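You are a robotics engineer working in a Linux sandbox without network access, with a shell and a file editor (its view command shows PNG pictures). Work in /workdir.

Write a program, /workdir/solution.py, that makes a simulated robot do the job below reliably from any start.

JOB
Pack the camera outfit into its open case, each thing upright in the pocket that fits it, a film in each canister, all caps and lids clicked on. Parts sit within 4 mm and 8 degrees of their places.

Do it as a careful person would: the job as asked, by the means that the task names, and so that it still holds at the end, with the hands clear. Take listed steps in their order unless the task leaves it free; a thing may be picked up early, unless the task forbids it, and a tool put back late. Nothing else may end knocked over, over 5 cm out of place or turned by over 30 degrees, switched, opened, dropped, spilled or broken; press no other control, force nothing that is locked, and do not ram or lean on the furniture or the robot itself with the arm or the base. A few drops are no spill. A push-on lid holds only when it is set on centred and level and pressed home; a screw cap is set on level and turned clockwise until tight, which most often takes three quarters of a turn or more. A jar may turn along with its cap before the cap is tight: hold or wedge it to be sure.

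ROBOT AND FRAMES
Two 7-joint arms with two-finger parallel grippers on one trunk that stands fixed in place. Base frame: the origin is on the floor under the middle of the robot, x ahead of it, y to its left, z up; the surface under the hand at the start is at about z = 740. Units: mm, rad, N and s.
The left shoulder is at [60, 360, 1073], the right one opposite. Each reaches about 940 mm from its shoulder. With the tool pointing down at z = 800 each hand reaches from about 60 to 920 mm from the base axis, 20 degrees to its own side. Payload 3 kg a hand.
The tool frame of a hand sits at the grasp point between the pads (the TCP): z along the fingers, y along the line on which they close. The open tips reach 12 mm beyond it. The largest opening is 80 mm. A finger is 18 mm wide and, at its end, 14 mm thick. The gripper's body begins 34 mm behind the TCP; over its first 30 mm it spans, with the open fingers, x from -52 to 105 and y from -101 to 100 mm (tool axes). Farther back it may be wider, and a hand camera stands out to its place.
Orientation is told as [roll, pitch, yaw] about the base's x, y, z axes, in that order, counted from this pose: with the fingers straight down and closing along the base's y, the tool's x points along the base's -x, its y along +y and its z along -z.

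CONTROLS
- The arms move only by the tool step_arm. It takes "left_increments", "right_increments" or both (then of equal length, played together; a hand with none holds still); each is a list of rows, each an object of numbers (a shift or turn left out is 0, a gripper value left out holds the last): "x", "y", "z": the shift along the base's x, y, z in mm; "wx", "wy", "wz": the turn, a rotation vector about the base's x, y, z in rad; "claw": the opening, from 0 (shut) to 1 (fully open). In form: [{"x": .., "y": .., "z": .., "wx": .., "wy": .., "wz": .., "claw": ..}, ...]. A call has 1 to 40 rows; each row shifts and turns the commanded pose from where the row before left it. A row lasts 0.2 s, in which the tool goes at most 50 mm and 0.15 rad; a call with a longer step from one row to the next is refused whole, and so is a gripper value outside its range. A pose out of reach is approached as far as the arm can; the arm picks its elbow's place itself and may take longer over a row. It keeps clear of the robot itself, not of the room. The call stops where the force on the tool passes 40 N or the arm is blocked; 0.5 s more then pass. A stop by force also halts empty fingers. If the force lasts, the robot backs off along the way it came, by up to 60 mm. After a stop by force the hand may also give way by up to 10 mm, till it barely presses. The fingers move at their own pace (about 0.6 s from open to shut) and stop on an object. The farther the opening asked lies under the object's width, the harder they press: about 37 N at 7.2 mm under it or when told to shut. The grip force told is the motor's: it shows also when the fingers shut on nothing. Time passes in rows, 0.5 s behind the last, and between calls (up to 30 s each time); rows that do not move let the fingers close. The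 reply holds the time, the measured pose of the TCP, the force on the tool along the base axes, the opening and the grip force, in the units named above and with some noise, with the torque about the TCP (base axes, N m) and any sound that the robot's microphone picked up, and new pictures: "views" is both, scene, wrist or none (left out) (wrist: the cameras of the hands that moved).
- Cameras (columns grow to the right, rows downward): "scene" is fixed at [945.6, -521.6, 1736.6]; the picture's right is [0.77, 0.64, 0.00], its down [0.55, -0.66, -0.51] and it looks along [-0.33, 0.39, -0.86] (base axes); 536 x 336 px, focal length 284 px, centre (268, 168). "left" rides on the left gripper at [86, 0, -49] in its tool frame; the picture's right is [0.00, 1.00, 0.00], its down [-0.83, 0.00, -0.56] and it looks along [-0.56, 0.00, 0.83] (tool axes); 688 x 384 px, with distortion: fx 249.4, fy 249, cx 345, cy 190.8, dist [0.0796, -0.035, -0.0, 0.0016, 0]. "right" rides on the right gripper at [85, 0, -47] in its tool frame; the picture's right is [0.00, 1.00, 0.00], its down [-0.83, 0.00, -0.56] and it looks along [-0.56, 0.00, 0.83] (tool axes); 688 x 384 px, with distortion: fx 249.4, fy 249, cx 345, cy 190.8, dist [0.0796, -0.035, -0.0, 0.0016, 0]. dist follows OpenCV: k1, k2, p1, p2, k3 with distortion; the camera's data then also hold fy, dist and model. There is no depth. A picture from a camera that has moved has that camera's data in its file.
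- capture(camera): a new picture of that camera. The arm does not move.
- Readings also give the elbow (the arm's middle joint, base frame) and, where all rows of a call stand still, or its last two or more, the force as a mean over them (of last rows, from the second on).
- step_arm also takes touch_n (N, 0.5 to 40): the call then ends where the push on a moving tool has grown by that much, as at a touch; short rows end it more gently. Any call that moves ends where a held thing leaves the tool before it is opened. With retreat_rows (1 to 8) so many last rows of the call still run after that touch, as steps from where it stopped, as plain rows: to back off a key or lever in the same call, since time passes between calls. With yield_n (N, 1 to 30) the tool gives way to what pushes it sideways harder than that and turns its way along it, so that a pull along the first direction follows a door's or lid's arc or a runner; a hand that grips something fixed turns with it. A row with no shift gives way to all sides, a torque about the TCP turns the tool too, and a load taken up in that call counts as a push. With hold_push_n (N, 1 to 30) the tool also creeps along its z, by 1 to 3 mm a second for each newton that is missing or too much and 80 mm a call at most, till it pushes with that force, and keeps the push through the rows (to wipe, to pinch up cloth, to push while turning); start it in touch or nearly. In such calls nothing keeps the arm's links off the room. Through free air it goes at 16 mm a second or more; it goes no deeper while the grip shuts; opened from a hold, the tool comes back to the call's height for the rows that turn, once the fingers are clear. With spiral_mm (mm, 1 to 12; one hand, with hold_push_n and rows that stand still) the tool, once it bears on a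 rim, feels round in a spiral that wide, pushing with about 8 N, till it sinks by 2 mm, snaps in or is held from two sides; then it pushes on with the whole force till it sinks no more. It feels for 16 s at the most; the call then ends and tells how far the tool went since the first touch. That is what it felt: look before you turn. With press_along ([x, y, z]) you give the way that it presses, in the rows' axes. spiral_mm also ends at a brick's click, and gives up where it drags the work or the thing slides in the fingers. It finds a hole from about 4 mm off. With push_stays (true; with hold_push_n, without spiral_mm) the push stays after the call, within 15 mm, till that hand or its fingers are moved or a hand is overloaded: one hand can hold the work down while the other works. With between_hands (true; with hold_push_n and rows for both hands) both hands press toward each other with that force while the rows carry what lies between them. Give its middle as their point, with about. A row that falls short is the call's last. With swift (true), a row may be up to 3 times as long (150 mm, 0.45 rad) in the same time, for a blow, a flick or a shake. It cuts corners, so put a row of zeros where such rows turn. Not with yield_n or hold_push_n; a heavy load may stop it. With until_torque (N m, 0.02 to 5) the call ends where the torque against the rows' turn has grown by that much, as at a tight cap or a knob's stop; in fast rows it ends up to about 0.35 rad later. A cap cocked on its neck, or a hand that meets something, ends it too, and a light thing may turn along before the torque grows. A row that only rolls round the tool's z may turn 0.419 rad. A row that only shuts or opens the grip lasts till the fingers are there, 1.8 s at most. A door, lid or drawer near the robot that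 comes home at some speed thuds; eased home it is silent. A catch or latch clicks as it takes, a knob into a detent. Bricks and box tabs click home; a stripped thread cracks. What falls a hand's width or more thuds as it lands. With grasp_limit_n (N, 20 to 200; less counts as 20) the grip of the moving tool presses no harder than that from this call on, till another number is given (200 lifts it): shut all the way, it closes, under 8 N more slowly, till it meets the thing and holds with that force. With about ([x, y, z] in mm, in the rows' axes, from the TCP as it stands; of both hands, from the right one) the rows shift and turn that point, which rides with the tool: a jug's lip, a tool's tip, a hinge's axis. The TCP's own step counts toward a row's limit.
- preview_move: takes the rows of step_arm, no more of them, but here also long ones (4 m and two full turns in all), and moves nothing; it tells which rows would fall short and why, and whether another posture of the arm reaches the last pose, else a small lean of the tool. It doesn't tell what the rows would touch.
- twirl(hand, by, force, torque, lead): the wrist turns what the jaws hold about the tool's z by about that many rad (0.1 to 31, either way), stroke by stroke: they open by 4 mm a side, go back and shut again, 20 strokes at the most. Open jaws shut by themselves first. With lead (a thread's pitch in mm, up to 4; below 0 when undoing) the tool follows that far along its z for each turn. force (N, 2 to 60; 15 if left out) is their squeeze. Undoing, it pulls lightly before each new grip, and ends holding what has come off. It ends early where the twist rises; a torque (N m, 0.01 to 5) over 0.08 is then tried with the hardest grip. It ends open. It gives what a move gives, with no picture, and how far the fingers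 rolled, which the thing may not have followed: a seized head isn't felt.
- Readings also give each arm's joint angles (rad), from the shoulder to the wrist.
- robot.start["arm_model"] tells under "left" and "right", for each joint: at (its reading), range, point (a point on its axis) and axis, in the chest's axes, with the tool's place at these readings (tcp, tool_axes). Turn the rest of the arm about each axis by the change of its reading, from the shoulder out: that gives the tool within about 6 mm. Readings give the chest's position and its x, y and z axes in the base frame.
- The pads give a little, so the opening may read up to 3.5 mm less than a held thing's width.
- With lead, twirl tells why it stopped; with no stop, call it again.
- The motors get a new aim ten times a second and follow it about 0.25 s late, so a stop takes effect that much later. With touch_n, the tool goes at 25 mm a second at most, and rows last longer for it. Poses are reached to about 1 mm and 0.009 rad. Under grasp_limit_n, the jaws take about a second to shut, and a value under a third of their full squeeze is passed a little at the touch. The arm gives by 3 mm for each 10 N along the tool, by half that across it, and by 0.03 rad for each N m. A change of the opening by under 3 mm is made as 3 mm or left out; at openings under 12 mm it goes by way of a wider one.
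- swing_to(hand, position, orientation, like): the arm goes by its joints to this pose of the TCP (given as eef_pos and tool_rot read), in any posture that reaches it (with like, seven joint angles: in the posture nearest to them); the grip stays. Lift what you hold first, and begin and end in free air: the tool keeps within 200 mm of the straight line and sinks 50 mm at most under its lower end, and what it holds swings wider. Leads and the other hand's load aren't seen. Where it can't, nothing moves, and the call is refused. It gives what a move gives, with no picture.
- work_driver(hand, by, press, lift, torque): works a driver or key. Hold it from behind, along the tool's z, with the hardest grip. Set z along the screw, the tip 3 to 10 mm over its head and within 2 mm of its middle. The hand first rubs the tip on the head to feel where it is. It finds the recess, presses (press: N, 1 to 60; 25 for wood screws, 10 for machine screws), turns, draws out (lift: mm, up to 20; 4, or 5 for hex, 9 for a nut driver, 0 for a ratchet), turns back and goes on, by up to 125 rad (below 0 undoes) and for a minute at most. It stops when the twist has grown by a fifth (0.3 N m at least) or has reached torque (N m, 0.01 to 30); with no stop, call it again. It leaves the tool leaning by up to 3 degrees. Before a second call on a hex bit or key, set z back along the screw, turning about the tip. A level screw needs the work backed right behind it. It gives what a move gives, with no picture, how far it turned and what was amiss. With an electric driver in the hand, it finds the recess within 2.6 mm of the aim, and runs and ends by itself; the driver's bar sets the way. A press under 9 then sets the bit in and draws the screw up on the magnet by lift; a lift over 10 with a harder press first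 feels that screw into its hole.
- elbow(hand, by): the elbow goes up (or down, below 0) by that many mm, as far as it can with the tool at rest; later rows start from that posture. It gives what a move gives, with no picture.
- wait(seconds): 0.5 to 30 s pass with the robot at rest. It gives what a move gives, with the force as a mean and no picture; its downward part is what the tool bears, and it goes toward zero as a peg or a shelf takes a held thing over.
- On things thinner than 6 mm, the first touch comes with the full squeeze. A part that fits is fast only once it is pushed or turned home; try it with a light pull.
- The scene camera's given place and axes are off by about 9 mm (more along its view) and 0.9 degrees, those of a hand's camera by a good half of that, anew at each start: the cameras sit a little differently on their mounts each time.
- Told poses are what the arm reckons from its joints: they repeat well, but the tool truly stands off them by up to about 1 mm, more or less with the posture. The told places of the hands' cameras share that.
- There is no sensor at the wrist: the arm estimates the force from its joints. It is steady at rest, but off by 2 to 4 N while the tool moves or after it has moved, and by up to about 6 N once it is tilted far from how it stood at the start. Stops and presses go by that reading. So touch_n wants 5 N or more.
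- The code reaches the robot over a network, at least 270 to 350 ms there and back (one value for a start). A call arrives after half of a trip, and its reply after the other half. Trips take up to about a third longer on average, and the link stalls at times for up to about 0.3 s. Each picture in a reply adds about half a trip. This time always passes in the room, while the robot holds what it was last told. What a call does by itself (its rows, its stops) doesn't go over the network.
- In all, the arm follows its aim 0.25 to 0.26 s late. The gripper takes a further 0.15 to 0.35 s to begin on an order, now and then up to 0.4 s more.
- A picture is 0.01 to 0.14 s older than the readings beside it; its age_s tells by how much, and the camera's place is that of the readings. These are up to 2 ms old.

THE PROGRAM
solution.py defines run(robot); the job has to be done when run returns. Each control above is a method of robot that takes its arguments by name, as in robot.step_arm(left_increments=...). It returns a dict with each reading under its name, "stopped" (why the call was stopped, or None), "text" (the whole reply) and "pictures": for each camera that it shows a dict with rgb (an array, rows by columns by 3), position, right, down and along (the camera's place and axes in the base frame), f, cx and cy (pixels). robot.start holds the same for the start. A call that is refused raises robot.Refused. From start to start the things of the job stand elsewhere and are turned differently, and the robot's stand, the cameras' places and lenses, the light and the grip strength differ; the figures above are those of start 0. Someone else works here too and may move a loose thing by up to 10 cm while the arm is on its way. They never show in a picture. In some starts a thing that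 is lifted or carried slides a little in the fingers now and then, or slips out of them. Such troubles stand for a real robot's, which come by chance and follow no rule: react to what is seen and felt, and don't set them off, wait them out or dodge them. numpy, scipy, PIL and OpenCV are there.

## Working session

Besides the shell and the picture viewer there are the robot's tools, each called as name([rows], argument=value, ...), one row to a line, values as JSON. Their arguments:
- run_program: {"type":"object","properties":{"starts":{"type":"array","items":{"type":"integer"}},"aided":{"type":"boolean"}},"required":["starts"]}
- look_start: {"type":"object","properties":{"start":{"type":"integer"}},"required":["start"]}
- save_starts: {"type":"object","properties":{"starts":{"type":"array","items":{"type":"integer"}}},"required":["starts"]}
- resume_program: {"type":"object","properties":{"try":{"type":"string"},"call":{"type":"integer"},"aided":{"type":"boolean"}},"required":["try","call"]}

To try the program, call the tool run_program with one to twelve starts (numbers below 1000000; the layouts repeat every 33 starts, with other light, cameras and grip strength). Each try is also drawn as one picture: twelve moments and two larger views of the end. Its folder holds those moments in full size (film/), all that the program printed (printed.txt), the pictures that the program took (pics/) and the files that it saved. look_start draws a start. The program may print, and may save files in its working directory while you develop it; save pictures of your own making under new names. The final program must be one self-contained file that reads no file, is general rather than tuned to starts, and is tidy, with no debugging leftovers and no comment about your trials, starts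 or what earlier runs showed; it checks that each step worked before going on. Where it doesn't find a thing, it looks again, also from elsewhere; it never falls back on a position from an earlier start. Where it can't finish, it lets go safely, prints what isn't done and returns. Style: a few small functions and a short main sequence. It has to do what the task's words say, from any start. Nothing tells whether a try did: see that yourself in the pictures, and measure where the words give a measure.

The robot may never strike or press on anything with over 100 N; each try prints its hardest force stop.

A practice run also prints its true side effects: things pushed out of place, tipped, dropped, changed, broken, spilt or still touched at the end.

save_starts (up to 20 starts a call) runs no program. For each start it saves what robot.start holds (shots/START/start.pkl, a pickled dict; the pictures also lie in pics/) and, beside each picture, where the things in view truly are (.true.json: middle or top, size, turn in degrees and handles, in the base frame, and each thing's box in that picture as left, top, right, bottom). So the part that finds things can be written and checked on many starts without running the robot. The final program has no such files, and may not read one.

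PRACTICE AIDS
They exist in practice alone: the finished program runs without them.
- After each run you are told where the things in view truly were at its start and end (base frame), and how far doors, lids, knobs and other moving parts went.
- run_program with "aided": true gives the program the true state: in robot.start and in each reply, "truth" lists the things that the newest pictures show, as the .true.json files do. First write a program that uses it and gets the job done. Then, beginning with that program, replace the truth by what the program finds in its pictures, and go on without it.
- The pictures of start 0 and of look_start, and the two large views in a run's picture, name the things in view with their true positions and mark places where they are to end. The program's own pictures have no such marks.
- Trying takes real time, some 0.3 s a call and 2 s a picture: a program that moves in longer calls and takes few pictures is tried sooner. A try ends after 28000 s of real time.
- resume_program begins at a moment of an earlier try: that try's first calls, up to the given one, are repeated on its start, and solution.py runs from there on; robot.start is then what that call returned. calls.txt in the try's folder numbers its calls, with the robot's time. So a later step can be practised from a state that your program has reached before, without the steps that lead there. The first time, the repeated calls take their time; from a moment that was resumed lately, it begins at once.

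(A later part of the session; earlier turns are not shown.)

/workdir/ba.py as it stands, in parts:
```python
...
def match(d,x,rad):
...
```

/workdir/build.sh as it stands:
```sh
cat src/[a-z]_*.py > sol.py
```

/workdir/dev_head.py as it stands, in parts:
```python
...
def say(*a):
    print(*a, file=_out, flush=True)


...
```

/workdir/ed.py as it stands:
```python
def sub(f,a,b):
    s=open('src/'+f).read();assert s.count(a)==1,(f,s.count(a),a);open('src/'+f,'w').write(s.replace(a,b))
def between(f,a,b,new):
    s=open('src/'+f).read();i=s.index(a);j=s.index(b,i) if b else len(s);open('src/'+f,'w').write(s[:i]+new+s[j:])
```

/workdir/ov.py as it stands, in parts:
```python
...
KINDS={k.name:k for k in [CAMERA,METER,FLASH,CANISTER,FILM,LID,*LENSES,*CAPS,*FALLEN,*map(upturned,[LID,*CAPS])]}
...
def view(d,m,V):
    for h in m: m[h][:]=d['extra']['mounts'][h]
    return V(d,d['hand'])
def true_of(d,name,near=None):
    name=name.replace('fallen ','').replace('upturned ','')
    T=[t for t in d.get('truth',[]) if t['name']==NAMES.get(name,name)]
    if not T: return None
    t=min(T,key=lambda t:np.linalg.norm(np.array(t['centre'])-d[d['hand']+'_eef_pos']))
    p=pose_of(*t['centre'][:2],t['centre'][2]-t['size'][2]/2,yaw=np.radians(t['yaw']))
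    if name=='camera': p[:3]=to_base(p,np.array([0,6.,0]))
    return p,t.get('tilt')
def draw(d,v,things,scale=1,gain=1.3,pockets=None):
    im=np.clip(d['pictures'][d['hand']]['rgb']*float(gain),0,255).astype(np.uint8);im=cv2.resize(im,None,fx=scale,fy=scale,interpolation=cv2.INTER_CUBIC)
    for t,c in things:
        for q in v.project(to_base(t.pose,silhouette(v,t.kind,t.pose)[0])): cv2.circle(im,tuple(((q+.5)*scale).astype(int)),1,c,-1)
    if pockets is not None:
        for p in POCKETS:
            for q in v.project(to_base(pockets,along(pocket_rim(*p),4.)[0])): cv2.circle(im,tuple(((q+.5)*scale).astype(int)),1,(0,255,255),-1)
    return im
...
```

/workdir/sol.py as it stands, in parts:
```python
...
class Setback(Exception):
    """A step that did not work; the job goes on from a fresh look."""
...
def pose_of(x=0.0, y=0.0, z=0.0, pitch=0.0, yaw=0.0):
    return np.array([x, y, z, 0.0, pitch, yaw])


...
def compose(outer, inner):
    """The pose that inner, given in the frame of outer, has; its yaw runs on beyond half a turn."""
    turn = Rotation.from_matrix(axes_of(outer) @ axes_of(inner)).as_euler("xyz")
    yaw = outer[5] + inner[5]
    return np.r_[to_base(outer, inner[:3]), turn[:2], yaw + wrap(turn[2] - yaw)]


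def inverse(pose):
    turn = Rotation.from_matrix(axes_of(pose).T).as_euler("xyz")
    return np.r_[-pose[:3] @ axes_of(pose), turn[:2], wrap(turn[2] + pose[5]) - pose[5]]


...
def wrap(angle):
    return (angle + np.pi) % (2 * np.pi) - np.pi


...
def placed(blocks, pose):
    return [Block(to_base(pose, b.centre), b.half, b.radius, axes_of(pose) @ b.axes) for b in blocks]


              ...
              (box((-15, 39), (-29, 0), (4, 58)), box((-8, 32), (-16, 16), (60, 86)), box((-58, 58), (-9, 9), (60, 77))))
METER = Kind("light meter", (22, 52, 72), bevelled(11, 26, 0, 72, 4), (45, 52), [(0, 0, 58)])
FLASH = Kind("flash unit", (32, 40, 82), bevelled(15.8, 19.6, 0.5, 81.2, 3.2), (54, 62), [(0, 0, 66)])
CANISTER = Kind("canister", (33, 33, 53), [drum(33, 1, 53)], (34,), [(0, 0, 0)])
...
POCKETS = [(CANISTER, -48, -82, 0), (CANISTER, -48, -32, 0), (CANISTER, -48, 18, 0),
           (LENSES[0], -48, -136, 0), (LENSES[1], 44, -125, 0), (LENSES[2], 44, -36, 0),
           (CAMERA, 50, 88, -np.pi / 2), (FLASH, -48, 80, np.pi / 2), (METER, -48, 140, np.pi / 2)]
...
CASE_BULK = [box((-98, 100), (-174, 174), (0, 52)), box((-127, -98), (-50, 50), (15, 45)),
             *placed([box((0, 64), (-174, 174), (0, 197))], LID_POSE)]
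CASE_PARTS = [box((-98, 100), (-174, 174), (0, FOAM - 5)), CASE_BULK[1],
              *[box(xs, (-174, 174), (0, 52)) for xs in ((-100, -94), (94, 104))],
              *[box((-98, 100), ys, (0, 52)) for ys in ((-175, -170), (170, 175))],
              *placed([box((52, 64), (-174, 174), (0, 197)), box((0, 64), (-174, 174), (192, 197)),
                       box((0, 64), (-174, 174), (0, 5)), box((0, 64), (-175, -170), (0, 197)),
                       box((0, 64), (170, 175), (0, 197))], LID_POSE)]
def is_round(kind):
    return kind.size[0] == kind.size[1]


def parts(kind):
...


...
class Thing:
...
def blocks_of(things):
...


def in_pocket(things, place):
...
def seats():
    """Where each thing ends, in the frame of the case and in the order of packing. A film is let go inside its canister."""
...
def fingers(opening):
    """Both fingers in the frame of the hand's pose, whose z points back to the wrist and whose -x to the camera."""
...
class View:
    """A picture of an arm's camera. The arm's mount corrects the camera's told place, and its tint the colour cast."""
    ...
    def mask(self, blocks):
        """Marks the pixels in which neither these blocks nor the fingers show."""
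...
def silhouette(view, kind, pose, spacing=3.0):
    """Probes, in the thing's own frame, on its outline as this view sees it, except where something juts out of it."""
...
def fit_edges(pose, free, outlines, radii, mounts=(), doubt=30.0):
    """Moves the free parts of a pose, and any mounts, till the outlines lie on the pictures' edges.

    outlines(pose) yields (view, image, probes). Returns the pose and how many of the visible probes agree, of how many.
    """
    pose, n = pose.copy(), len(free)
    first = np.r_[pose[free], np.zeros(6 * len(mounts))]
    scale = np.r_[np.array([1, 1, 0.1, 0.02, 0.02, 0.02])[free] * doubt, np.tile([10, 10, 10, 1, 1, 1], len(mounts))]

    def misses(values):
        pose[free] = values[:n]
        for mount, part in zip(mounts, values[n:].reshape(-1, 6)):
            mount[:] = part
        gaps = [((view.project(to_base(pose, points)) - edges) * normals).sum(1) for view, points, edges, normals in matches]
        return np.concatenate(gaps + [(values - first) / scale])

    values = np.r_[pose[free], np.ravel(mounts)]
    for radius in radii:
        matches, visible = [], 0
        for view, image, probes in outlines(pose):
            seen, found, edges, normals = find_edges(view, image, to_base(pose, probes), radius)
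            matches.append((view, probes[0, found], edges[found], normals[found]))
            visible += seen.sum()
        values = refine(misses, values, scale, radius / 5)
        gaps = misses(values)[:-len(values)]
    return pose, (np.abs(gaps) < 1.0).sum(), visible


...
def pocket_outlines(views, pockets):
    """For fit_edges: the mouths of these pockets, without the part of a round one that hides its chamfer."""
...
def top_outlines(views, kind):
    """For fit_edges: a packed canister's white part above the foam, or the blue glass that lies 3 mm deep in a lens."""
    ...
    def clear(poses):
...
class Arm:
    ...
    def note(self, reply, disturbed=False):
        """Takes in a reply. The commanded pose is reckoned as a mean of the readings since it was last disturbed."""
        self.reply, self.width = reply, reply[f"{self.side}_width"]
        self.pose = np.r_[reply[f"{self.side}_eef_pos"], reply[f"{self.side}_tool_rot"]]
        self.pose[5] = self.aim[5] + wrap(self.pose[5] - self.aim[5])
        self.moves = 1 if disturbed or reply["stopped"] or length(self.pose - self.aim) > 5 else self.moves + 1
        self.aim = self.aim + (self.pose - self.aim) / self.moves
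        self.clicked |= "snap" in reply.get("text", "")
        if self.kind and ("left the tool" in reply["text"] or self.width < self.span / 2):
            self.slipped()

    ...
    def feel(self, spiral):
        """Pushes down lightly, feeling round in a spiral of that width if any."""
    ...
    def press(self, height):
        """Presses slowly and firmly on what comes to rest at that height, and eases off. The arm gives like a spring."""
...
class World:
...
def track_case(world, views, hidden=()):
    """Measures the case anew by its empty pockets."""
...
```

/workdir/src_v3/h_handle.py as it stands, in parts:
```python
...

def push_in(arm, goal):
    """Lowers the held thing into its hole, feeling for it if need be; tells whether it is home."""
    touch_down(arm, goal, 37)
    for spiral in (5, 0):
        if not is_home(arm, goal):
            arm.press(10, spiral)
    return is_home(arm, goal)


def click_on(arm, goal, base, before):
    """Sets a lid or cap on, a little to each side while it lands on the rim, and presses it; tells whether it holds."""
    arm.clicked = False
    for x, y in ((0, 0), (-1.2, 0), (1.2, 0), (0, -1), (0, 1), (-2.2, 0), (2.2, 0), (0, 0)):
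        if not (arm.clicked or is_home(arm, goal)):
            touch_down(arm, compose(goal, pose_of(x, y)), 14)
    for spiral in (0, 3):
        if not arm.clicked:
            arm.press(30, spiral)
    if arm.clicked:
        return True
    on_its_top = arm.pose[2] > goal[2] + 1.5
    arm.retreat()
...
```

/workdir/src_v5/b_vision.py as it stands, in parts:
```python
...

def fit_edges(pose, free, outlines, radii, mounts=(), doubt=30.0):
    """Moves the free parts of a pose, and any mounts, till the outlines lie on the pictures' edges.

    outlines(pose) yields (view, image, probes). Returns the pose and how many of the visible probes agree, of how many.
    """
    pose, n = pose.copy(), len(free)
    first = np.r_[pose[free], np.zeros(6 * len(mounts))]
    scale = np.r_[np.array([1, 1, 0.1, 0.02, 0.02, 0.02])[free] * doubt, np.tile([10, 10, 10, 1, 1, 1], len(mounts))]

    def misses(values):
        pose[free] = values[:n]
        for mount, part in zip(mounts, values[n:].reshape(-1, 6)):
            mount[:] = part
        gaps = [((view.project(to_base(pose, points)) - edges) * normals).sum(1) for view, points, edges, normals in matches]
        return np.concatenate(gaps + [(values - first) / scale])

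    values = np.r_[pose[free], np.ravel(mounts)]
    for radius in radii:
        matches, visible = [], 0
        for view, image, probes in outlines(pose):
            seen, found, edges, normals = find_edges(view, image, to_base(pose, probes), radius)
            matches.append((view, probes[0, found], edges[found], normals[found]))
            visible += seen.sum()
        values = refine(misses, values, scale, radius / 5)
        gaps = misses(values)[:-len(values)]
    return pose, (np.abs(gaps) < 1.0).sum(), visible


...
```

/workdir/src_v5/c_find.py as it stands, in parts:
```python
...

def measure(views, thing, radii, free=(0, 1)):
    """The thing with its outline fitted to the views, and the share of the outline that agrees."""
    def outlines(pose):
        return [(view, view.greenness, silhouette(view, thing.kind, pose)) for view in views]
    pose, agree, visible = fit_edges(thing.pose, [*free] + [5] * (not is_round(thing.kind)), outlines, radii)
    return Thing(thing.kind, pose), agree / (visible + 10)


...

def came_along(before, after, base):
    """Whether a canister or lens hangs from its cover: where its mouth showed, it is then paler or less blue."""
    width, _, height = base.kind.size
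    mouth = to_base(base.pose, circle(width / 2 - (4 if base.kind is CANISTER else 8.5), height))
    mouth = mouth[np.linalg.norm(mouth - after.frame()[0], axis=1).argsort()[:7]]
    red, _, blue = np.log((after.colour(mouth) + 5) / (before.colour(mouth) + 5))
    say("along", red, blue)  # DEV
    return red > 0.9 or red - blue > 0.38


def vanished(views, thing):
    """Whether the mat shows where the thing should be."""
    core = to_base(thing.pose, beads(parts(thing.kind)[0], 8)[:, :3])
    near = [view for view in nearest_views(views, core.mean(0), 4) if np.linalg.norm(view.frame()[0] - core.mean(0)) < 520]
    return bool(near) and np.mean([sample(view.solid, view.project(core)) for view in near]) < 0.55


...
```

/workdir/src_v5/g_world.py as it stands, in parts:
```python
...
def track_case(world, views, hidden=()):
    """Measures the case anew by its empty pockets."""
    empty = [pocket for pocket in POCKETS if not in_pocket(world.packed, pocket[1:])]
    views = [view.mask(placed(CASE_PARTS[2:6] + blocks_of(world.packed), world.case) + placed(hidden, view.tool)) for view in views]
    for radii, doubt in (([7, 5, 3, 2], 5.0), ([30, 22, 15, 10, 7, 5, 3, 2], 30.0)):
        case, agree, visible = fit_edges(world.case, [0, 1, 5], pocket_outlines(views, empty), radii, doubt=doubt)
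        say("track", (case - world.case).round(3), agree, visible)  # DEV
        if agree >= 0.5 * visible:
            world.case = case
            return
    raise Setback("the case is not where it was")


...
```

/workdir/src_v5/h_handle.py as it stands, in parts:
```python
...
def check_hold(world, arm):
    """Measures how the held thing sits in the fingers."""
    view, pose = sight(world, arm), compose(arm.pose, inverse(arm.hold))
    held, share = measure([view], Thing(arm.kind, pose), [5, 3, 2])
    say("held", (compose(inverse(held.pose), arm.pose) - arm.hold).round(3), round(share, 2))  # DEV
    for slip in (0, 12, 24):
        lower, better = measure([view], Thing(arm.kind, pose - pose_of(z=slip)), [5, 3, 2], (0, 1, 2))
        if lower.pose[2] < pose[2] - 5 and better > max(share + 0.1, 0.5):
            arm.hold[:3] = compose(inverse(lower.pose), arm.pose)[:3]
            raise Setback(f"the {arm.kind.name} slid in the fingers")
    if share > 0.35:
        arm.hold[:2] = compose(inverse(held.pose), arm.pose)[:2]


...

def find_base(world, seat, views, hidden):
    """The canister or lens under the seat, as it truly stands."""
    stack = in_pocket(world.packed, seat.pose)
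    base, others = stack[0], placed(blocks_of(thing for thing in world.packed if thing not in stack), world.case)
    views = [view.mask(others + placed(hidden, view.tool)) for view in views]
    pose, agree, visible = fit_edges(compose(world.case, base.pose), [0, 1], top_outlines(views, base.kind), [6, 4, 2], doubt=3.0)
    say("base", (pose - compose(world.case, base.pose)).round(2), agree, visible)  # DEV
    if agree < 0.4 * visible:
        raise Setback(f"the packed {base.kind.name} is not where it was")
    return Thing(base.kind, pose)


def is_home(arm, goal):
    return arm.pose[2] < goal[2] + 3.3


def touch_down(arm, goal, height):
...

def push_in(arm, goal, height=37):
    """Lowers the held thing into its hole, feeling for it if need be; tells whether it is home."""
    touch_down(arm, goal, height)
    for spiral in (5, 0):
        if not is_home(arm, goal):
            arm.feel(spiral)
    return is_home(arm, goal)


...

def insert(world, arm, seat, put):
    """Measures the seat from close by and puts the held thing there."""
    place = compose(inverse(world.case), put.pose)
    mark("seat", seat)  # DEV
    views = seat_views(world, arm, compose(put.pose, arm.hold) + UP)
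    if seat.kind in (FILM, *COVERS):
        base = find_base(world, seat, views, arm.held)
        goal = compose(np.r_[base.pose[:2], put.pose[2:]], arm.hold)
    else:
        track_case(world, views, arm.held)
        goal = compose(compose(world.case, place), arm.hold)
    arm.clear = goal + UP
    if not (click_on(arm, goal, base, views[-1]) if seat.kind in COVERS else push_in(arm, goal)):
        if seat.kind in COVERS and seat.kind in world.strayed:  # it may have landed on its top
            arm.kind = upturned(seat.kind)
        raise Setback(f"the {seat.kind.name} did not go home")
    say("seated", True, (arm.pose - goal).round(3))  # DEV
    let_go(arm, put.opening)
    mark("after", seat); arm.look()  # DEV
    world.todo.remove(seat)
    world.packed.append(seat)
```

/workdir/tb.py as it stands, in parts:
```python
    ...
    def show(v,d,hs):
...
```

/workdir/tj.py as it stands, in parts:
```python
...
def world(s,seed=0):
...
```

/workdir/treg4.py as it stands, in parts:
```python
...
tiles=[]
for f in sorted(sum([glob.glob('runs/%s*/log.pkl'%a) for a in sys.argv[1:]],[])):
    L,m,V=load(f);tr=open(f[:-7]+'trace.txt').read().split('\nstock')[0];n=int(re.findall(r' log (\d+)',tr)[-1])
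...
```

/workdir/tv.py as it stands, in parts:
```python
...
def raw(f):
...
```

```bash
cd /workdir && cat > thold.py <<'EOF'
import sys,glob
from ov import *
sol.say=lambda *a:None
R={}
for f in sorted(sum([glob.glob('runs/%s*/log.pkl'%a) for a in sys.argv[1:]],[])):
    L=raw(f)
    for i,d in enumerate(L):
        if not d['tag'].startswith('lifted'): continue
        h=d['hand'];e=d['extra']
        if h not in e['holds']: continue
        n,hold=e['holds'][h]
        if n not in('camera','flash unit','light meter') or abs(hold[4])>0.4: continue
        p=d['pictures'][h];p['rgb']=cv2.imdecode(p['rgb'],1)
        v=View(p,types.SimpleNamespace(mount=e['mounts'][h],tint=e['tints'][h],pose=np.r_[d[h+'_eef_pos'],d[h+'_tool_rot']],width=d[h+'_width'])).mask(placed(CASE_BULK,e['case']))
        k=KINDS[n];pose=compose(v.tool,inverse(hold));out=[]
        for free in([0,1,5],[0,1]):
            q,a,b=fit_edges(pose,free,lambda p:[(v,v.greenness,silhouette(v,k,p))],[5,3,2])
            dd=compose(inverse(v.tool),q)-compose(inverse(v.tool),pose);out+=[dd[0],dd[1],dd[5]*10,a/(b+10)]
        t=true_of(d,n);tt=(compose(inverse(v.tool),t[0])-compose(inverse(v.tool),pose))[[0,1,5]] if t else np.full(3,np.nan)
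        tt[2]=wrap(2*tt[2])/2*10
        R.setdefault(n,[]).append(np.r_[out,tt])
        if n=='camera': print(f[5:-8].replace('start',''),np.array(out),'true',tt,flush=True)
for n,r in R.items():
    r=np.array(r);r=r[r[:,3]>0.3];print(n,len(r),'mean',np.nanmean(r,0),'\n   sd',np.nanstd(r,0))
EOF
python3 thold.py 026 027 2>&1 | cut -c1-170
```

```text
026_158 [ 0.36  0.25 -0.01  0.56  0.3   0.28  0.    0.61] true [-0.3   0.69 -0.09]
026_164 [-0.67  0.02  0.01  0.52 -0.69 -0.05  0.    0.53] true [-0.41  0.48 -0.01]
026_164 [0.02 0.26 0.03 0.66 0.02 0.13 0.   0.66] true [0.68 0.22 0.03]
026_165 [-1.78 -0.28 -0.11  0.59 -1.91  0.31  0.    0.6 ] true [-1.94  0.5  -0.07]
026_166 [ 0.03 -0.47  0.05  0.65  0.01 -0.76  0.    0.65] true [ 0.74 -0.18  0.03]
026_167 [ 0.09 -3.14 -0.57  0.6  -0.39  0.18  0.    0.66] true [-0.11  0.33  0.  ]
026_168 [-0.08 -0.32 -0.03  0.65 -0.03 -0.19  0.    0.66] true [-0.41  0.17 -0.02]
026_168 [ 0.28 -1.41 -0.28  0.68  0.29  0.02  0.    0.66] true [ 0.73 -0.23  0.  ]
026_170 [-0.89  0.13 -0.01  0.5  -0.88  0.16  0.    0.52] true [-0.8   0.07  0.03]
026_172 [-0.82 -0.7  -0.03  0.61 -0.82 -0.55  0.    0.59] true [-1.47 -0.82  0.02]
026_174 [ 0.63 -0.49 -0.03  0.5   0.64 -0.34  0.    0.46] true [ 0.83  0.38 -0.04]
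026_174 [-1.64  4.89  0.87  0.05 -1.97 -0.67  0.    0.05] true [ 2.89  6.45 -0.56]
026_174 [ 0.76 -3.04 -0.51  0.53  0.62 -0.29  0.    0.58] true [ 0.82 -1.02  0.02]
026_176 [-0.97  0.76  0.16  0.56 -1.05 -0.01  0.    0.56] true [-1.22 -0.12  0.01]
027_177 [ 1.59 -1.7  -0.25  0.67  1.42 -0.29  0.    0.62] true [ 1.11  1.34 -0.09]
027_178 [ 0.11  1.29  0.23  0.47  0.18 -0.05  0.    0.47] true [-0.31  0.2  -0.05]
027_178 [-0.69  0.38  0.15  0.64 -0.53 -0.44  0.    0.66] true [-0.24 -0.22  0.02]
027_178 [ 0.33  5.22  1.03  0.08 -0.88  0.15  0.    0.07] true [10.4  -0.26  0.09]
027_178 [ 1.    0.27  0.13  0.64  0.99 -0.33  0.    0.63] true [ 0.85  0.51 -0.09]
027_178 [ 0.7  -0.86 -0.14  0.67  0.63 -0.09  0.    0.7 ] true [0.91 0.22 0.01]
027_178 [ 0.13 -0.23  0.04  0.67  0.12 -0.45  0.    0.62] true [ 0.31 -1.17 -0.02]
027_179 [-0.22 -0.52 -0.08  0.6  -0.24 -0.09  0.    0.6 ] true [-0.21 -0.31 -0.02]
027_180 [-0.32  0.07  0.1   0.59 -0.27 -0.44  0.    0.57] true [-0.18  0.4   0.11]
027_180 [ 1.8  -1.37 -0.22  0.62  1.9  -0.11  0.    0.65] true [ 0.96 -0.01 -0.02]
027_181 [-0.02 -1.47 -0.3   0.64 -0.04  0.08  0.    0.57] true [ 0.95 -0.18 -0.02]
027_181 [-0.23 -2.59 -0.41  0.6  -0.26 -0.46  0.    0.52] true [ 0.03 -0.05  0.03]
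027_182 [-0.23 -0.22  0.06  0.58 -0.23 -0.48  0.    0.61] true [-0.22 -0.27 -0.04]
027_182 [ 1.03 -1.26 -0.19  0.59  0.95 -0.23  0.    0.57] true [ 1.66  0.69 -0.04]
027_182 [ 0.55 -1.05 -0.13  0.6   0.43 -0.3   0.    0.54] true [1.19 0.24 0.12]
027_183 [ 0.17 -0.5  -0.13  0.55  0.19  0.17  0.    0.6 ] true [ 0.05 -0.02  0.08]
027_183 [ 0.45 -1.12 -0.09  0.69  0.41 -0.67  0.    0.62] true [0.57 0.1  0.04]
027_184 [-0.15 -0.5  -0.04  0.67 -0.16 -0.28  0.    0.67] true [ 0.4  -0.29  0.05]
027_185 [ 0.62 -0.21  0.02  0.4   0.59 -0.31  0.    0.4 ] true [ 0.55 -0.58  0.02]
027_185 [-0.07  0.06  0.02  0.58 -0.08 -0.02  0.    0.57] true [ 0.05 -0.68  0.01]
027_185 [ 0.73 -1.02 -0.23  0.53  0.7   0.22  0.    0.56] true [ 0.79  0.14 -0.  ]
027_186 [-0.02 -0.26 -0.01  0.64 -0.   -0.21  0.    0.67] true [nan nan nan]
flash unit 28 mean [-0.42  0.06  0.03  0.79 -0.41  0.01  0.    0.78 -0.19 -0.   -0.02] 
   sd [0.68 0.35 0.13 0.07 0.68 0.32 0.   0.07 0.74 0.6  0.06]
camera 34 mean [ 0.11 -0.63 -0.08  0.6   0.08 -0.17  0.    0.59  0.19  0.02  0.  ] 
   sd [0.71 0.97 0.18 0.07 0.71 0.27 0.   0.07 0.79 0.51 0.05]
light meter 21 mean [ 0.27 -0.14  0.01  0.75  0.27 -0.12  0.    0.75  0.03 -0.08  0.02] 
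   sd [0.65 0.24 0.07 0.06 0.65 0.26 0.   0.07 0.9  0.34 0.1 ]
```

```bash
cd /workdir && cat ed.py && python3 - <<'EOF'
from ed import *
sub('c_find.py','def measure(views, thing, radii, free=(0, 1)):','def measure(views, thing, radii, free=(0, 1, 5)):')
sub('c_find.py','fit_edges(thing.pose, [*free] + [5] * (not is_round(thing.kind)), outlines, radii)','fit_edges(thing.pose, [k for k in free if k < 3 or not is_round(thing.kind)], outlines, radii)')
sub('h_handle.py','"""Measures how the held thing sits in the fingers."""','"""Measures where the held thing sits in the fingers, which have set its turn."""')
sub('h_handle.py','measure([view], Thing(arm.kind, pose), [5, 3, 2])','measure([view], Thing(arm.kind, pose), [5, 3, 2], (0, 1))')
s=open('src/c_find.py').read();i=s.index('def came_along');j=s.index('def vanished');open('src/c_find.py','w').write(s[:i]+s[j:])
s=open('src/h_handle.py').read();i=s.index('def push_in');j=s.index('def insert')
s=s[:i]+'''def push_in(arm, goal):
    """Lowers the held thing into its hole, feeling for it if need be; tells whether it is home."""
    touch_down(arm, goal, 37)
    for spiral in (5, 0):
        if not is_home(arm, goal):
            arm.feel(spiral)
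    return is_home(arm, goal)


def click_on(arm, goal):
    """Presses a lid or cap on, feeling for its place if need be; tells whether it clicked."""
    arm.clicked = False
    touch_down(arm, goal, 14)
    arm.press(goal[2])
    if not arm.clicked:
        arm.feel(3)
        arm.press(goal[2])
    return arm.clicked


'''+s[j:]
s=s.replace('click_on(arm, goal, base, views[-1])','click_on(arm, goal)')
open('src/h_handle.py','w').write(s)
EOF
sh build.sh; cat > ttrack.py <<'EOF'
import sys,glob
from ov import *
from tj import R as Rb
O=[]
sol.say=lambda *a:O.append(a)
Z={}
for f in sorted(sum([glob.glob('runs/%s*/log.pkl'%a) for a in sys.argv[1:]],[])):
    if '185' in f: continue
    L=raw(f);i=0
    while i<len(L):
        d=L[i];j=i
        while j<len(L) and L[j]['tag']==d['tag']: j+=1
        ds=L[i:min(j,i+2)];i=j
        if not(d['tag'].startswith('seat') and any(k in d['tag'] for k in('film','lid','cap'))): continue
        h=d['hand'];e=d['extra'];n,hold=e['holds'][h];vs=[]
        for d in ds:
            if d['hand']!=h: continue
            p=d['pictures'][h];p['rgb']=cv2.imdecode(p['rgb'],1)
            vs.append(View(p,types.SimpleNamespace(mount=e['mounts'][h],tint=e['tints'][h],pose=np.r_[d[h+'_eef_pos'],d[h+'_tool_rot']],width=d[h+'_width'])))
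        w=World(Rb());w.case=e['case'];w.packed=w.todo[:e['packed']];O.clear()
        try: track_case(w,vs,placed(parts(KINDS[n]),inverse(hold)))
        except Setback as x: print(f[5:-8],n,x,O)
        dd=w.case-e['case'];Z.setdefault(n,[]).append([dd[0],dd[1],dd[5]*100,O[-1][2],O[-1][2]/max(O[-1][3],1),len(O)])
for n,z in Z.items(): z=np.array(z);print(n,len(z),'sd',z.std(0)[:3],'max',np.abs(z).max(0)[[0,1,2,5]],'min',z.min(0)[3:5])
EOF
python3 ttrack.py 026 027 2>&1 | cut -c1-250
```

```text
def sub(f,a,b):
    s=open('src/'+f).read();assert s.count(a)==1,(f,s.count(a),a);open('src/'+f,'w').write(s.replace(a,b))
def between(f,a,b,new):
    s=open('src/'+f).read();i=s.index(a);j=s.index(b,i) if b else len(s);open('src/'+f,'w').write(s[:i]+new+s[j:])
film 57 sd [0.41 0.31 0.15] max [1.48 1.58 0.52 1.  ] min [111.     0.77]
canister lid 60 sd [0.36 0.31 0.2 ] max [1.46 1.44 1.07 1.  ] min [88.    0.76]
small lens cap 20 sd [0.62 0.68 0.48] max [1.79 1.78 0.99 1.  ] min [12.    0.54]
medium lens cap 19 sd [1.15 0.77 0.98] max [2.53 2.02 1.79 1.  ] min [39.    0.59]
large lens cap 19 sd [0.66 0.5  0.18] max [1.65 1.27 0.69 1.  ] min [48.    0.94]
```

```bash
cd /workdir && cat > tbase.py <<'EOF'
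import sys,glob
from ov import *
from tj import R as Rb
O=[]
sol.say=lambda *a:O.append(a)
Z={};rng=np.random.default_rng(0)
for f in sorted(sum([glob.glob('runs/%s*/log.pkl'%a) for a in sys.argv[1:]],[])):
    if '185' in f: continue
    L=raw(f);i=0
    while i<len(L):
        d=L[i];j=i
        while j<len(L) and L[j]['tag']==d['tag']: j+=1
        ds=L[i:min(j,i+2)];i=j
        if not(d['tag'].startswith('seat') and any(k in d['tag'] for k in('film','lid','cap'))): continue
        h=d['hand'];e=d['extra'];n,hold=e['holds'][h];vs=[]
        for d in ds:
            if d['hand']!=h: continue
            p=d['pictures'][h];p['rgb']=cv2.imdecode(p['rgb'],1)
            vs.append(View(p,types.SimpleNamespace(mount=e['mounts'][h],tint=e['tints'][h],pose=np.r_[d[h+'_eef_pos'],d[h+'_tool_rot']],width=d[h+'_width'])))
        w=World(Rb());w.packed=w.todo[:e['packed']];seat=w.todo[e['packed']];row=[];ref=None
        for r in(0,2,3,4,6):
            a=rng.random()*7;w.case=e['case']+pose_of(r*np.cos(a),r*np.sin(a))
            try: p=find_base(w,seat,vs,placed(parts(KINDS[n]),inverse(hold)));p=getattr(p,'pose',p)
            except Setback: p=np.full(6,np.nan)
            if ref is None: ref=p;row+=[O[-1][2]/O[-1][3],np.hypot(*O[-1][1][:2])]
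            else: row.append(np.hypot(*(p-ref)[:2]))
        Z.setdefault(n[-3:],[]).append(row)
for n,z in Z.items(): z=np.array(z);print(n,len(z),'least share',z[:,0].min().round(2),'max off',z[:,1].max(),'refused',np.isnan(z[:,2:]).sum(0),'wrong',(z[:,2:]>0.6).sum(0))
EOF
python3 tbase.py 026 027; python3 - <<'EOF'
from ed import *
between('h_handle.py','def find_base','def is_home','''def find_base(world, seat, views, hidden):
    """The true pose of the canister or lens under the seat; a press may have nudged the case."""
    stack = in_pocket(world.packed, seat.pose)
    base, others = stack[0], placed(blocks_of(thing for thing in world.packed if thing not in stack), world.case)
    outlines = top_outlines([view.mask(others + placed(hidden, view.tool)) for view in views], base.kind)
    starts = [compose(world.case, base.pose) + pose_of(x, y) for x in (0, -4, 4) for y in (0, -4, 4)]
    pose, agree, visible = max((fit_edges(start, [0, 1], outlines, [6, 4, 2], doubt=3.0) for start in starts), key=lambda fit: fit[1])
    say("base", (pose - compose(world.case, base.pose)).round(2), agree, visible)  # DEV
    if agree < 0.4 * visible:
        raise Setback(f"the packed {base.kind.name} is not where it was")
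    return pose


''')
sub('h_handle.py','''        base = find_base(world, seat, views, arm.held)
        goal = compose(np.r_[base.pose[:2], put.pose[2:]], arm.hold)
''','''        goal = compose(np.r_[find_base(world, seat, views, arm.held)[:2], put.pose[2:]], arm.hold)
''')
EOF
sh build.sh; python3 tbase.py 026 027
```

```text
ilm 57 least share 0.9 max off 1.665442884040158 refused [0 0 0 2] wrong [0 0 0 0]
lid 60 least share 0.8 max off 2.2279138223908035 refused [0 0 0 9] wrong [0 0 0 0]
cap 58 least share 0.58 max off 2.36619948440532 refused [0 0 0 0] wrong [0 0 0 0]
ilm 57 least share 0.91 max off 1.665442884040158 refused [0 0 0 0] wrong [0 1 0 3]
lid 60 least share 0.8 max off 2.2279138223908035 refused [0 0 0 0] wrong [0 2 1 2]
cap 58 least share 0.65 max off 2.05 refused [0 0 0 0] wrong [ 4 10 10 19]
```

```bash
cd /workdir && python3 - <<'EOF'
from ed import *
between('h_handle.py','def find_base','def is_home','''def find_base(world, seat, views, hidden):
    """The true pose of the canister or lens under the seat."""
    stack = in_pocket(world.packed, seat.pose)
    base, others = stack[0], placed(blocks_of(thing for thing in world.packed if thing not in stack), world.case)
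    views = [view.mask(others + placed(hidden, view.tool)) for view in views]
    pose, agree, visible = fit_edges(compose(world.case, base.pose), [0, 1], top_outlines(views, base.kind), [6, 4, 2], doubt=3.0)
    say("base", (pose - compose(world.case, base.pose)).round(2), agree, visible)  # DEV
    if agree < 0.4 * visible:
        track_case(world, views, hidden)
        raise Setback(f"the packed {base.kind.name} is not where it was")
    return pose


''')
EOF
sh build.sh; python3 tc7.py 027; cat tn.py; python3 tn.py 027 | cut -c1-200 | head -40
```

```text
027_177   C:2,!P0  C:5,!P-0  C:5,!P-0  S:2,!P0  M:7,!P0  L:7,!P0
027_178   C:7,P5S!P-2  C:7,P7SP3  C:7,P4S!P-1  C:7,!P1  S:8,!P1  M:8,!P1  L:5,!P0
027_179   C:10,P9S!P3  C:10,!P3  C:5,!P1  S:7,!P0  M:8,!P-0  L:8,!P1
027_180   C:6,P0SP0  C:4,!P-3  C:4,!P-2  S:1,!P-1  M:1,!P-0  L:1,!P-1
027_181   C:5,!P-0  C:1,!P-3  C:5,!P-4  S:1,!P-0  M:1,!P0  L:1,!P-0
027_182   C:6,!P2  C:1,!P0  C:1,!P-1  S:1,!P-0  M:7,!P-0  L:1,!P-0
027_183   C:4,!P-1  C:4,!P-3  C:4,!P-2  S:0,!P-1  M:1,!P-1  L:1,!P-2
027_184   C:2,!P1  C:6,!P-0  C:1,!P-3  S:6,!P-0  M:7,!P0  L:8,P6S!P-0
027_185   C:4,!P-2  C:1,!P-3  S:1,!P-2  M:1,!P0  L:1,!P-0
027_186   C:1,!P-1  C:3,!P-2  C:5,!P0  S:1,!P0  M:7,!P-0  L:2,!P0
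# near misses of a batch
import sys,glob,re,numpy as np,collections
rows=collections.defaultdict(list)
for f in sorted(sum([glob.glob('runs/%s*/trace.txt'%a) for a in sys.argv[1:]],[])):
    name=f[5:-10].replace('start','');what='';n=0
    for l in open(f):
        m=re.match(r'(\d+) capture \w+ log (\d+) \w+:(.*)',l)
        if m: n=m[2];what=m[3]
        t='%s:%s %s'%(name,n,what)
        m=re.match(r'(seen|held|stands) \[(.*)\] ([\d.]+)',l)
        if m: rows[m[1]+' share'].append((float(m[3]),t));v=np.array(m[2].split(),float);rows[m[1]+' shift'].append((-round(np.hypot(*v[:2]),1),t))
        m=re.match(r'(track|base) \[(.*)\] (\d+) (\d+)',l)
        if m: rows[m[1]+' share'].append((round(int(m[3])/max(int(m[4]),1),2),t));rows[m[1]+' visible'].append((int(m[4]),t));v=np.array(m[2].split(),float);rows[m[1]+' shift'].append((-round(np.hypot(*v[:2]),1),t))
        if 'spiral_mm' in l: rows['spiral'].append((0,t))
        m=re.match(r'seated (\w+) \[(.*)\]',l)
        if m and 'cap' not in what and 'lid' not in what: rows['seated z'].append((-round(float(m[2].split()[2]),1),t))
        if 'thud' in l: rows['thud'].append((0,t))
        if 'SWING' in l: rows['swing'].append((0,t))
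for k,v in rows.items(): print(k,len(v),'; '.join('%s %s'%(abs(a),b) for a,b in sorted(v)[:10 if k in('spiral','seen share') else 5]))
seen share 253 0.0 027_180:173 small lens cap; 0.01 027_177:105 medium lens; 0.04 027_185:49 canister; 0.1 027_181:77 film; 0.13 027_186:55 canister; 0.44 027_178:162 camera; 0.45 027_179:43 large len
seen shift 253 3.9 027_185:49 canister; 3.6 027_178:167 camera; 3.5 027_186:55 canister; 3.4 027_181:77 film; 3.2 027_180:101 fallen film
held share 246 0.05 027_178:163 camera; 0.16 027_180:92 light meter; 0.32 027_179:44 large lens cap; 0.35 027_186:158 medium lens cap; 0.36 027_180:138 canister lid
held shift 246 8.2 027_178:163 camera; 3.9 027_177:136 camera; 3.8 027_179:166 flash unit; 2.9 027_180:92 light meter; 2.8 027_183:56 film
stands share 63 0.38 027_178:166 camera; 0.46 027_181:37 medium lens; 0.48 027_178:159 camera; 0.49 027_178:161 camera; 0.52 027_178:174 camera
stands shift 63 6.5 027_178:166 camera; 4.9 027_180:38 camera; 2.9 027_179:45 large lens cap; 2.8 027_183:114 camera; 2.4 027_181:34 flash unit
swing 8 0 027_177:35 flash unit; 0 027_178:95 upturned canister lid; 0 027_178:95 upturned canister lid; 0 027_180:105 fallen film; 0 027_180:105 fallen film
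track share 146 0.53 027_178:41 ; 0.54 027_181:42 ; 0.55 027_185:43 ; 0.56 027_178:39 ; 0.57 027_178:51 
track visible 146 21 027_186:185 light meter; 28 027_179:176 light meter; 40 027_178:128 short lens; 54 027_178:188 light meter; 54 027_181:130 short lens
track shift 146 2.9 027_180:97 ; 2.9 027_181:54 ; 2.6 027_181:71 ; 2.3 027_180:201 long lens; 2.1 027_183:83 short lens
seated z 118 2.6 027_179:133 short lens; 2.1 027_178:138 medium lens; 1.8 027_179:171 flash unit; 1.2 027_179:143 medium lens; 1.2 027_179:163 camera
base share 89 0.63 027_178:153 large lens cap; 0.63 027_186:160 medium lens cap; 0.66 027_186:170 large lens cap; 0.67 027_184:112 medium lens cap; 0.68 027_178:143 medium lens cap
base visible 89 60 027_179:113 film; 60 027_181:135 small lens cap; 61 027_183:58 film; 62 027_182:129 large lens cap; 62 027_183:108 large lens cap
base shift 89 2.4 027_182:109 small lens cap; 2.0 027_183:108 large lens cap; 2.0 027_185:111 medium lens cap; 1.8 027_185:121 large lens cap; 1.6 027_177:133 large lens cap
spiral 20 0 027_177:138 camera; 0 027_178:108 canister lid; 0 027_178:158 camera; 0 027_178:165 camera; 0 027_178:173 camera; 0 027_178:178 camera; 0 027_178:76 canister lid; 0 027_178:91 canister lid
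thud 2 0 027_178:95 upturned canister lid; 0 027_180:163 small lens cap
```

```bash
cd /workdir && python3 tr.py 027_start178 354 378 | cut -c1-230; grep -h -A1 "capture right log [0-9]* slide" runs/02*/trace.txt | grep ^track | awk '{printf "%.2f ", $(NF-1)/$NF}' | tr ' ' '\n' | sort -n | head -20 | tr '\n' ' '; python3 ov.py 027_start178:40,41 027_start181:41,42
```

```text
354 769.3 l 32   [491.3, 589.8, 1032.7] [0.004, 0.002, -0.009] F [1.6, -0.8, -0.3] w 37.7  
355 771.0 l 1 SWING  [489.7, 590.0, 1030.6] [0.005, 0.001, -0.002] F [1.9, -1.6, -0.5] w 37.7  
356 772.9 r 1 SWING  [490.5, -589.5, 1029.5] [-0.004, 0.0, -0.002] F [0.6, -1.6, 1.3] w 54.1  
357 774.0 r 1  claw [490.5, -589.5, 1029.5] [-0.004, 0.0, -0.002] F [0.6, -1.5, 1.2] w 54.1  
358 780.7 l 29   [501.2, 16.0, 989.2] [-1.566, 0.785, 0.005] F [-1.1, 4.7, 3.9] w 37.7  
359 784.2 r 13   [500.1, -84.8, 990.2] [1.569, -0.789, 0.0] F [2.3, -1.2, 0.2] w 54.1  
pale False
360 788.5 r 17 {'touch_n': 10}  [500.2, -4.5, 989.8] [1.567, -0.787, 0.002] F [2.8, -1.2, 0.9] w 54.1  
361 790.5 r 1  claw [500.6, -4.6, 989.6] [1.567, -0.787, 0.0] F [3.9, -2.6, 1.2] w 38.0  
362 791.9 l 1  claw [501.2, 16.0, 989.3] [-1.564, 0.783, 0.004] F [-0.8, 4.1, 3.0] w 54.6  
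363 794.4 l 8   [502.1, 96.3, 989.6] [-1.564, 0.783, 0.005] F [-0.2, 2.0, 3.1] w 54.6  
364 797.1 r 9   [500.0, -84.1, 989.8] [1.567, -0.787, 0.0] F [3.0, 0.5, 2.0] w 38.0  
365 801.4 r 26   [493.0, -426.3, 1015.7] [0.515, -0.255, -0.003] F [1.1, 0.1, 1.5] w 26.5 stopped in row 18 (right hand): the held thing left the tool is now the measured one ['heard: thud']
366 802.5 r 1  claw [493.1, -426.0, 1015.6] [0.515, -0.255, -0.002] F [1.1, 0.0, 1.5] w 0.0  
SETBACK the canister lid slipped
367 803.6 r 1   [493.1, -426.0, 1015.6] [0.515, -0.255, -0.002] F [1.0, -0.1, 1.5] w 0.0  
368 807.3 l 13   [521.9, 314.8, 930.0] [0.004, -0.002, -0.002] F [1.6, -0.7, 0.5] w 54.6  
369 810.4 l 7   [492.1, 588.6, 1030.1] [0.002, 0.0, 0.0] F [-0.4, -1.1, 0.4] w 54.6  
370 812.7 r 7   [469.4, -150.6, 1024.7] [-0.007, 0.196, -0.005] F [-0.2, -3.4, 0.7] w 0.0  
371 capture right log 96 meet:upturned canister lid
372 816.4 r 7   [469.9, -449.0, 1024.7] [-0.002, 0.203, -0.002] F [1.3, -0.6, 0.1] w 0.0  
373 capture right log 97 look:
374 819.6 r 5   [690.3, -480.1, 1024.7] [0.002, 0.297, 0.0] F [-0.4, -0.3, 0.4] w 0.0  
375 capture right log 98 look:
376 822.3 r 6   [690.0, -229.7, 1024.9] [0.0, 0.297, -0.002] F [0.7, -1.6, 0.7] w 0.0  
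377 capture right log 99 look:
378 827.0 r 12   [749.9, -478.9, 1025.2] [-0.002, 0.302, 1.599] F [0.6, -1.7, 0.0] w 0.0  
0.53 0.53 0.54 0.55 0.55 0.56 0.56 0.56 0.57 0.57 0.57 0.57 0.57 0.58 0.58 0.59 0.60 0.60 0.60 0.60 
```

View /workdir/view/a.png

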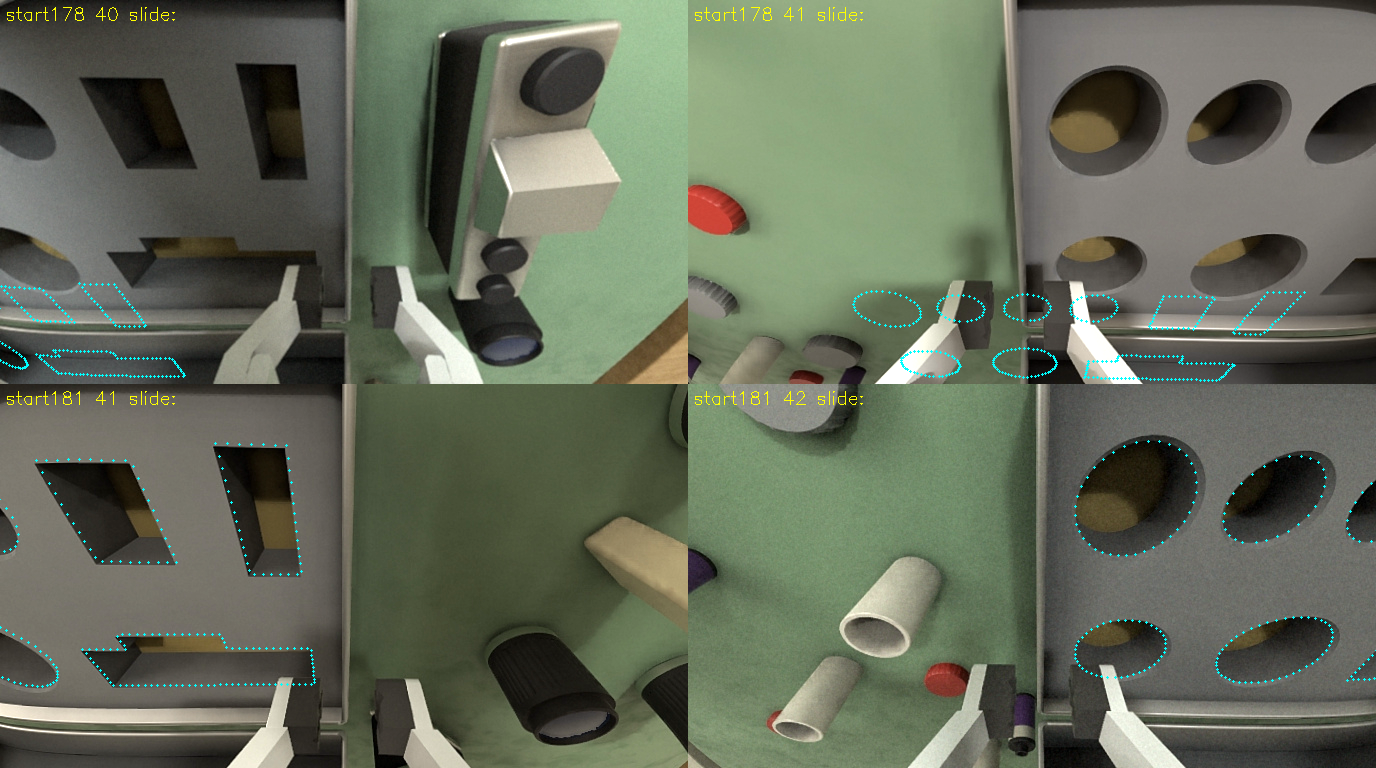

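```bash
cd /workdir && cat > ttrack2.py <<'EOF'
import sys,glob,inspect
from ov import *
from tj import R as Rb
src=inspect.getsource(sol.fit_edges).replace('(np.abs(gaps) < 1.0).sum()','np.array([(np.abs(gaps) < t).sum() for t in (1,1.5,2)])');exec(src,sol.__dict__)
good={};bad={};rng=np.random.default_rng(0)
for f in sorted(sum([glob.glob('runs/%s*/log.pkl'%a) for a in sys.argv[1:]],[])):
    if '185' in f: continue
    L=raw(f);i=0
    while i<len(L):
        d=L[i];j=i
        while j<len(L) and L[j]['tag']==d['tag']: j+=1
        ds=L[i:min(j,i+2)];i=j;tag=d['tag'][:4]
        if not(tag=='slid' or tag=='seat' and not any(k in d['tag'] for k in('film','lid','cap'))): continue
        e=d['extra'];vs=[];hidden=[]
        for d in ds:
            h=d['hand'];p=d['pictures'][h];p['rgb']=cv2.imdecode(p['rgb'],1)
            vs.append(View(p,types.SimpleNamespace(mount=e['mounts'][h],tint=e['tints'][h],pose=np.r_[d[h+'_eef_pos'],d[h+'_tool_rot']],width=d[h+'_width'])))
        if tag=='seat': n,hold=e['holds'][h];hidden=placed(parts(KINDS[n]),inverse(hold))
        packed=list(seats())[:e['packed']];empty=[p for p in POCKETS if not in_pocket(packed,p[1:])]
        vs=[v.mask(placed(CASE_PARTS[2:6]+blocks_of(packed),e['case'])+placed(hidden,v.tool)) for v in vs];ref=None
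        for r in(0,5,8,12,20,40):
            a=rng.random()*7;c,ag,vis=sol.fit_edges(e['case']+pose_of(r*np.cos(a),r*np.sin(a)),[0,1,5],pocket_outlines(vs,empty),[7,5,3,2],doubt=5.)
            if ref is None: ref=c;good.setdefault(tag,[]).append(ag/vis)
            elif np.hypot(*(c-ref)[:2])>3: bad.setdefault(tag,[]).append(ag/max(vis,1))
for t in good: print(t,'good',len(good[t]),np.percentile(good[t],[0,5,50],axis=0).T.tolist().__repr__()[:0],np.percentile(good[t],[0,5,50],axis=0).T,'\n bad',len(bad[t]),np.percentile(bad[t],[50,90,97,100],axis=0).T)
EOF
python3 ttrack2.py 026 027
```

```text
slid good 47  [[0.55 0.57 0.84]
 [0.69 0.76 0.97]
 [0.87 0.97 1.  ]] 
 bad 169 [[0.2  0.36 0.43 0.57]
 [0.27 0.48 0.55 0.68]
 [0.34 0.58 0.64 0.79]]
seat good 180  [[0.6  0.68 0.88]
 [0.74 0.85 0.95]
 [0.89 0.96 1.  ]] 
 bad 558 [[0.22 0.51 0.64 0.89]
 [0.29 0.56 0.69 0.89]
 [0.36 0.62 0.73 0.93]]
```

```bash
cd /workdir && python3 - <<'EOF'
from ed import *
sub('b_vision.py','mounts=(), doubt=30.0):','mounts=(), doubt=30.0, within=1.0):')
sub('b_vision.py','(np.abs(gaps) < 1.0).sum()','(np.abs(gaps) < within).sum()')
sub('b_vision.py','Returns the pose and how many of the visible probes agree, of how many.','Returns the pose, how many probes agree within so many pixels, and how many show.')
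sub('g_world.py','radii, doubt=doubt)','radii, doubt=doubt, within=2.0)')
sub('g_world.py','agree >= 0.5 * visible','agree >= 0.68 * visible')
EOF
sh dev.sh; python3 - <<'EOF'
import glob,re,numpy as np
n=0;runs=0
for f in sorted(glob.glob('runs/0*/trace.txt')):
    if int(f[5:8])<16: continue
    runs+=1;what='';t0=0;p0=None;last=None
    for l in open(f):
        m=re.match(r'\d+ capture \w+ log \d+ (\w+):(.*)',l)
        if m: tag=m[1];what=m[2] or what
        m=re.match(r'\d+ ([\d.]+) [lr] \d+ .*?\[([-\d.]+), ([-\d.]+), ([-\d.]+)\] \[',l)
        if m:
            t,p=float(m[1]),np.array(m.groups()[1:],float)
            if 'claw' in l and tag=='hover' : t0,p0=t,p
            if 'claw' not in l: last=(round(t-t0,1),p.round().tolist(),None if p0 is None else round(np.linalg.norm(p-p0)),tag if 'tag' in dir() else '')
        if l.startswith('SETBACK') and 'slipped' in l: n+=1;print(f[5:-10].replace('start',''),what,*last)
print(n,runs)
EOF
```

```text
Traceback (most recent call last):
  File "<stdin>", line 12, in <module>
NameError: name 'tag' is not defined
```

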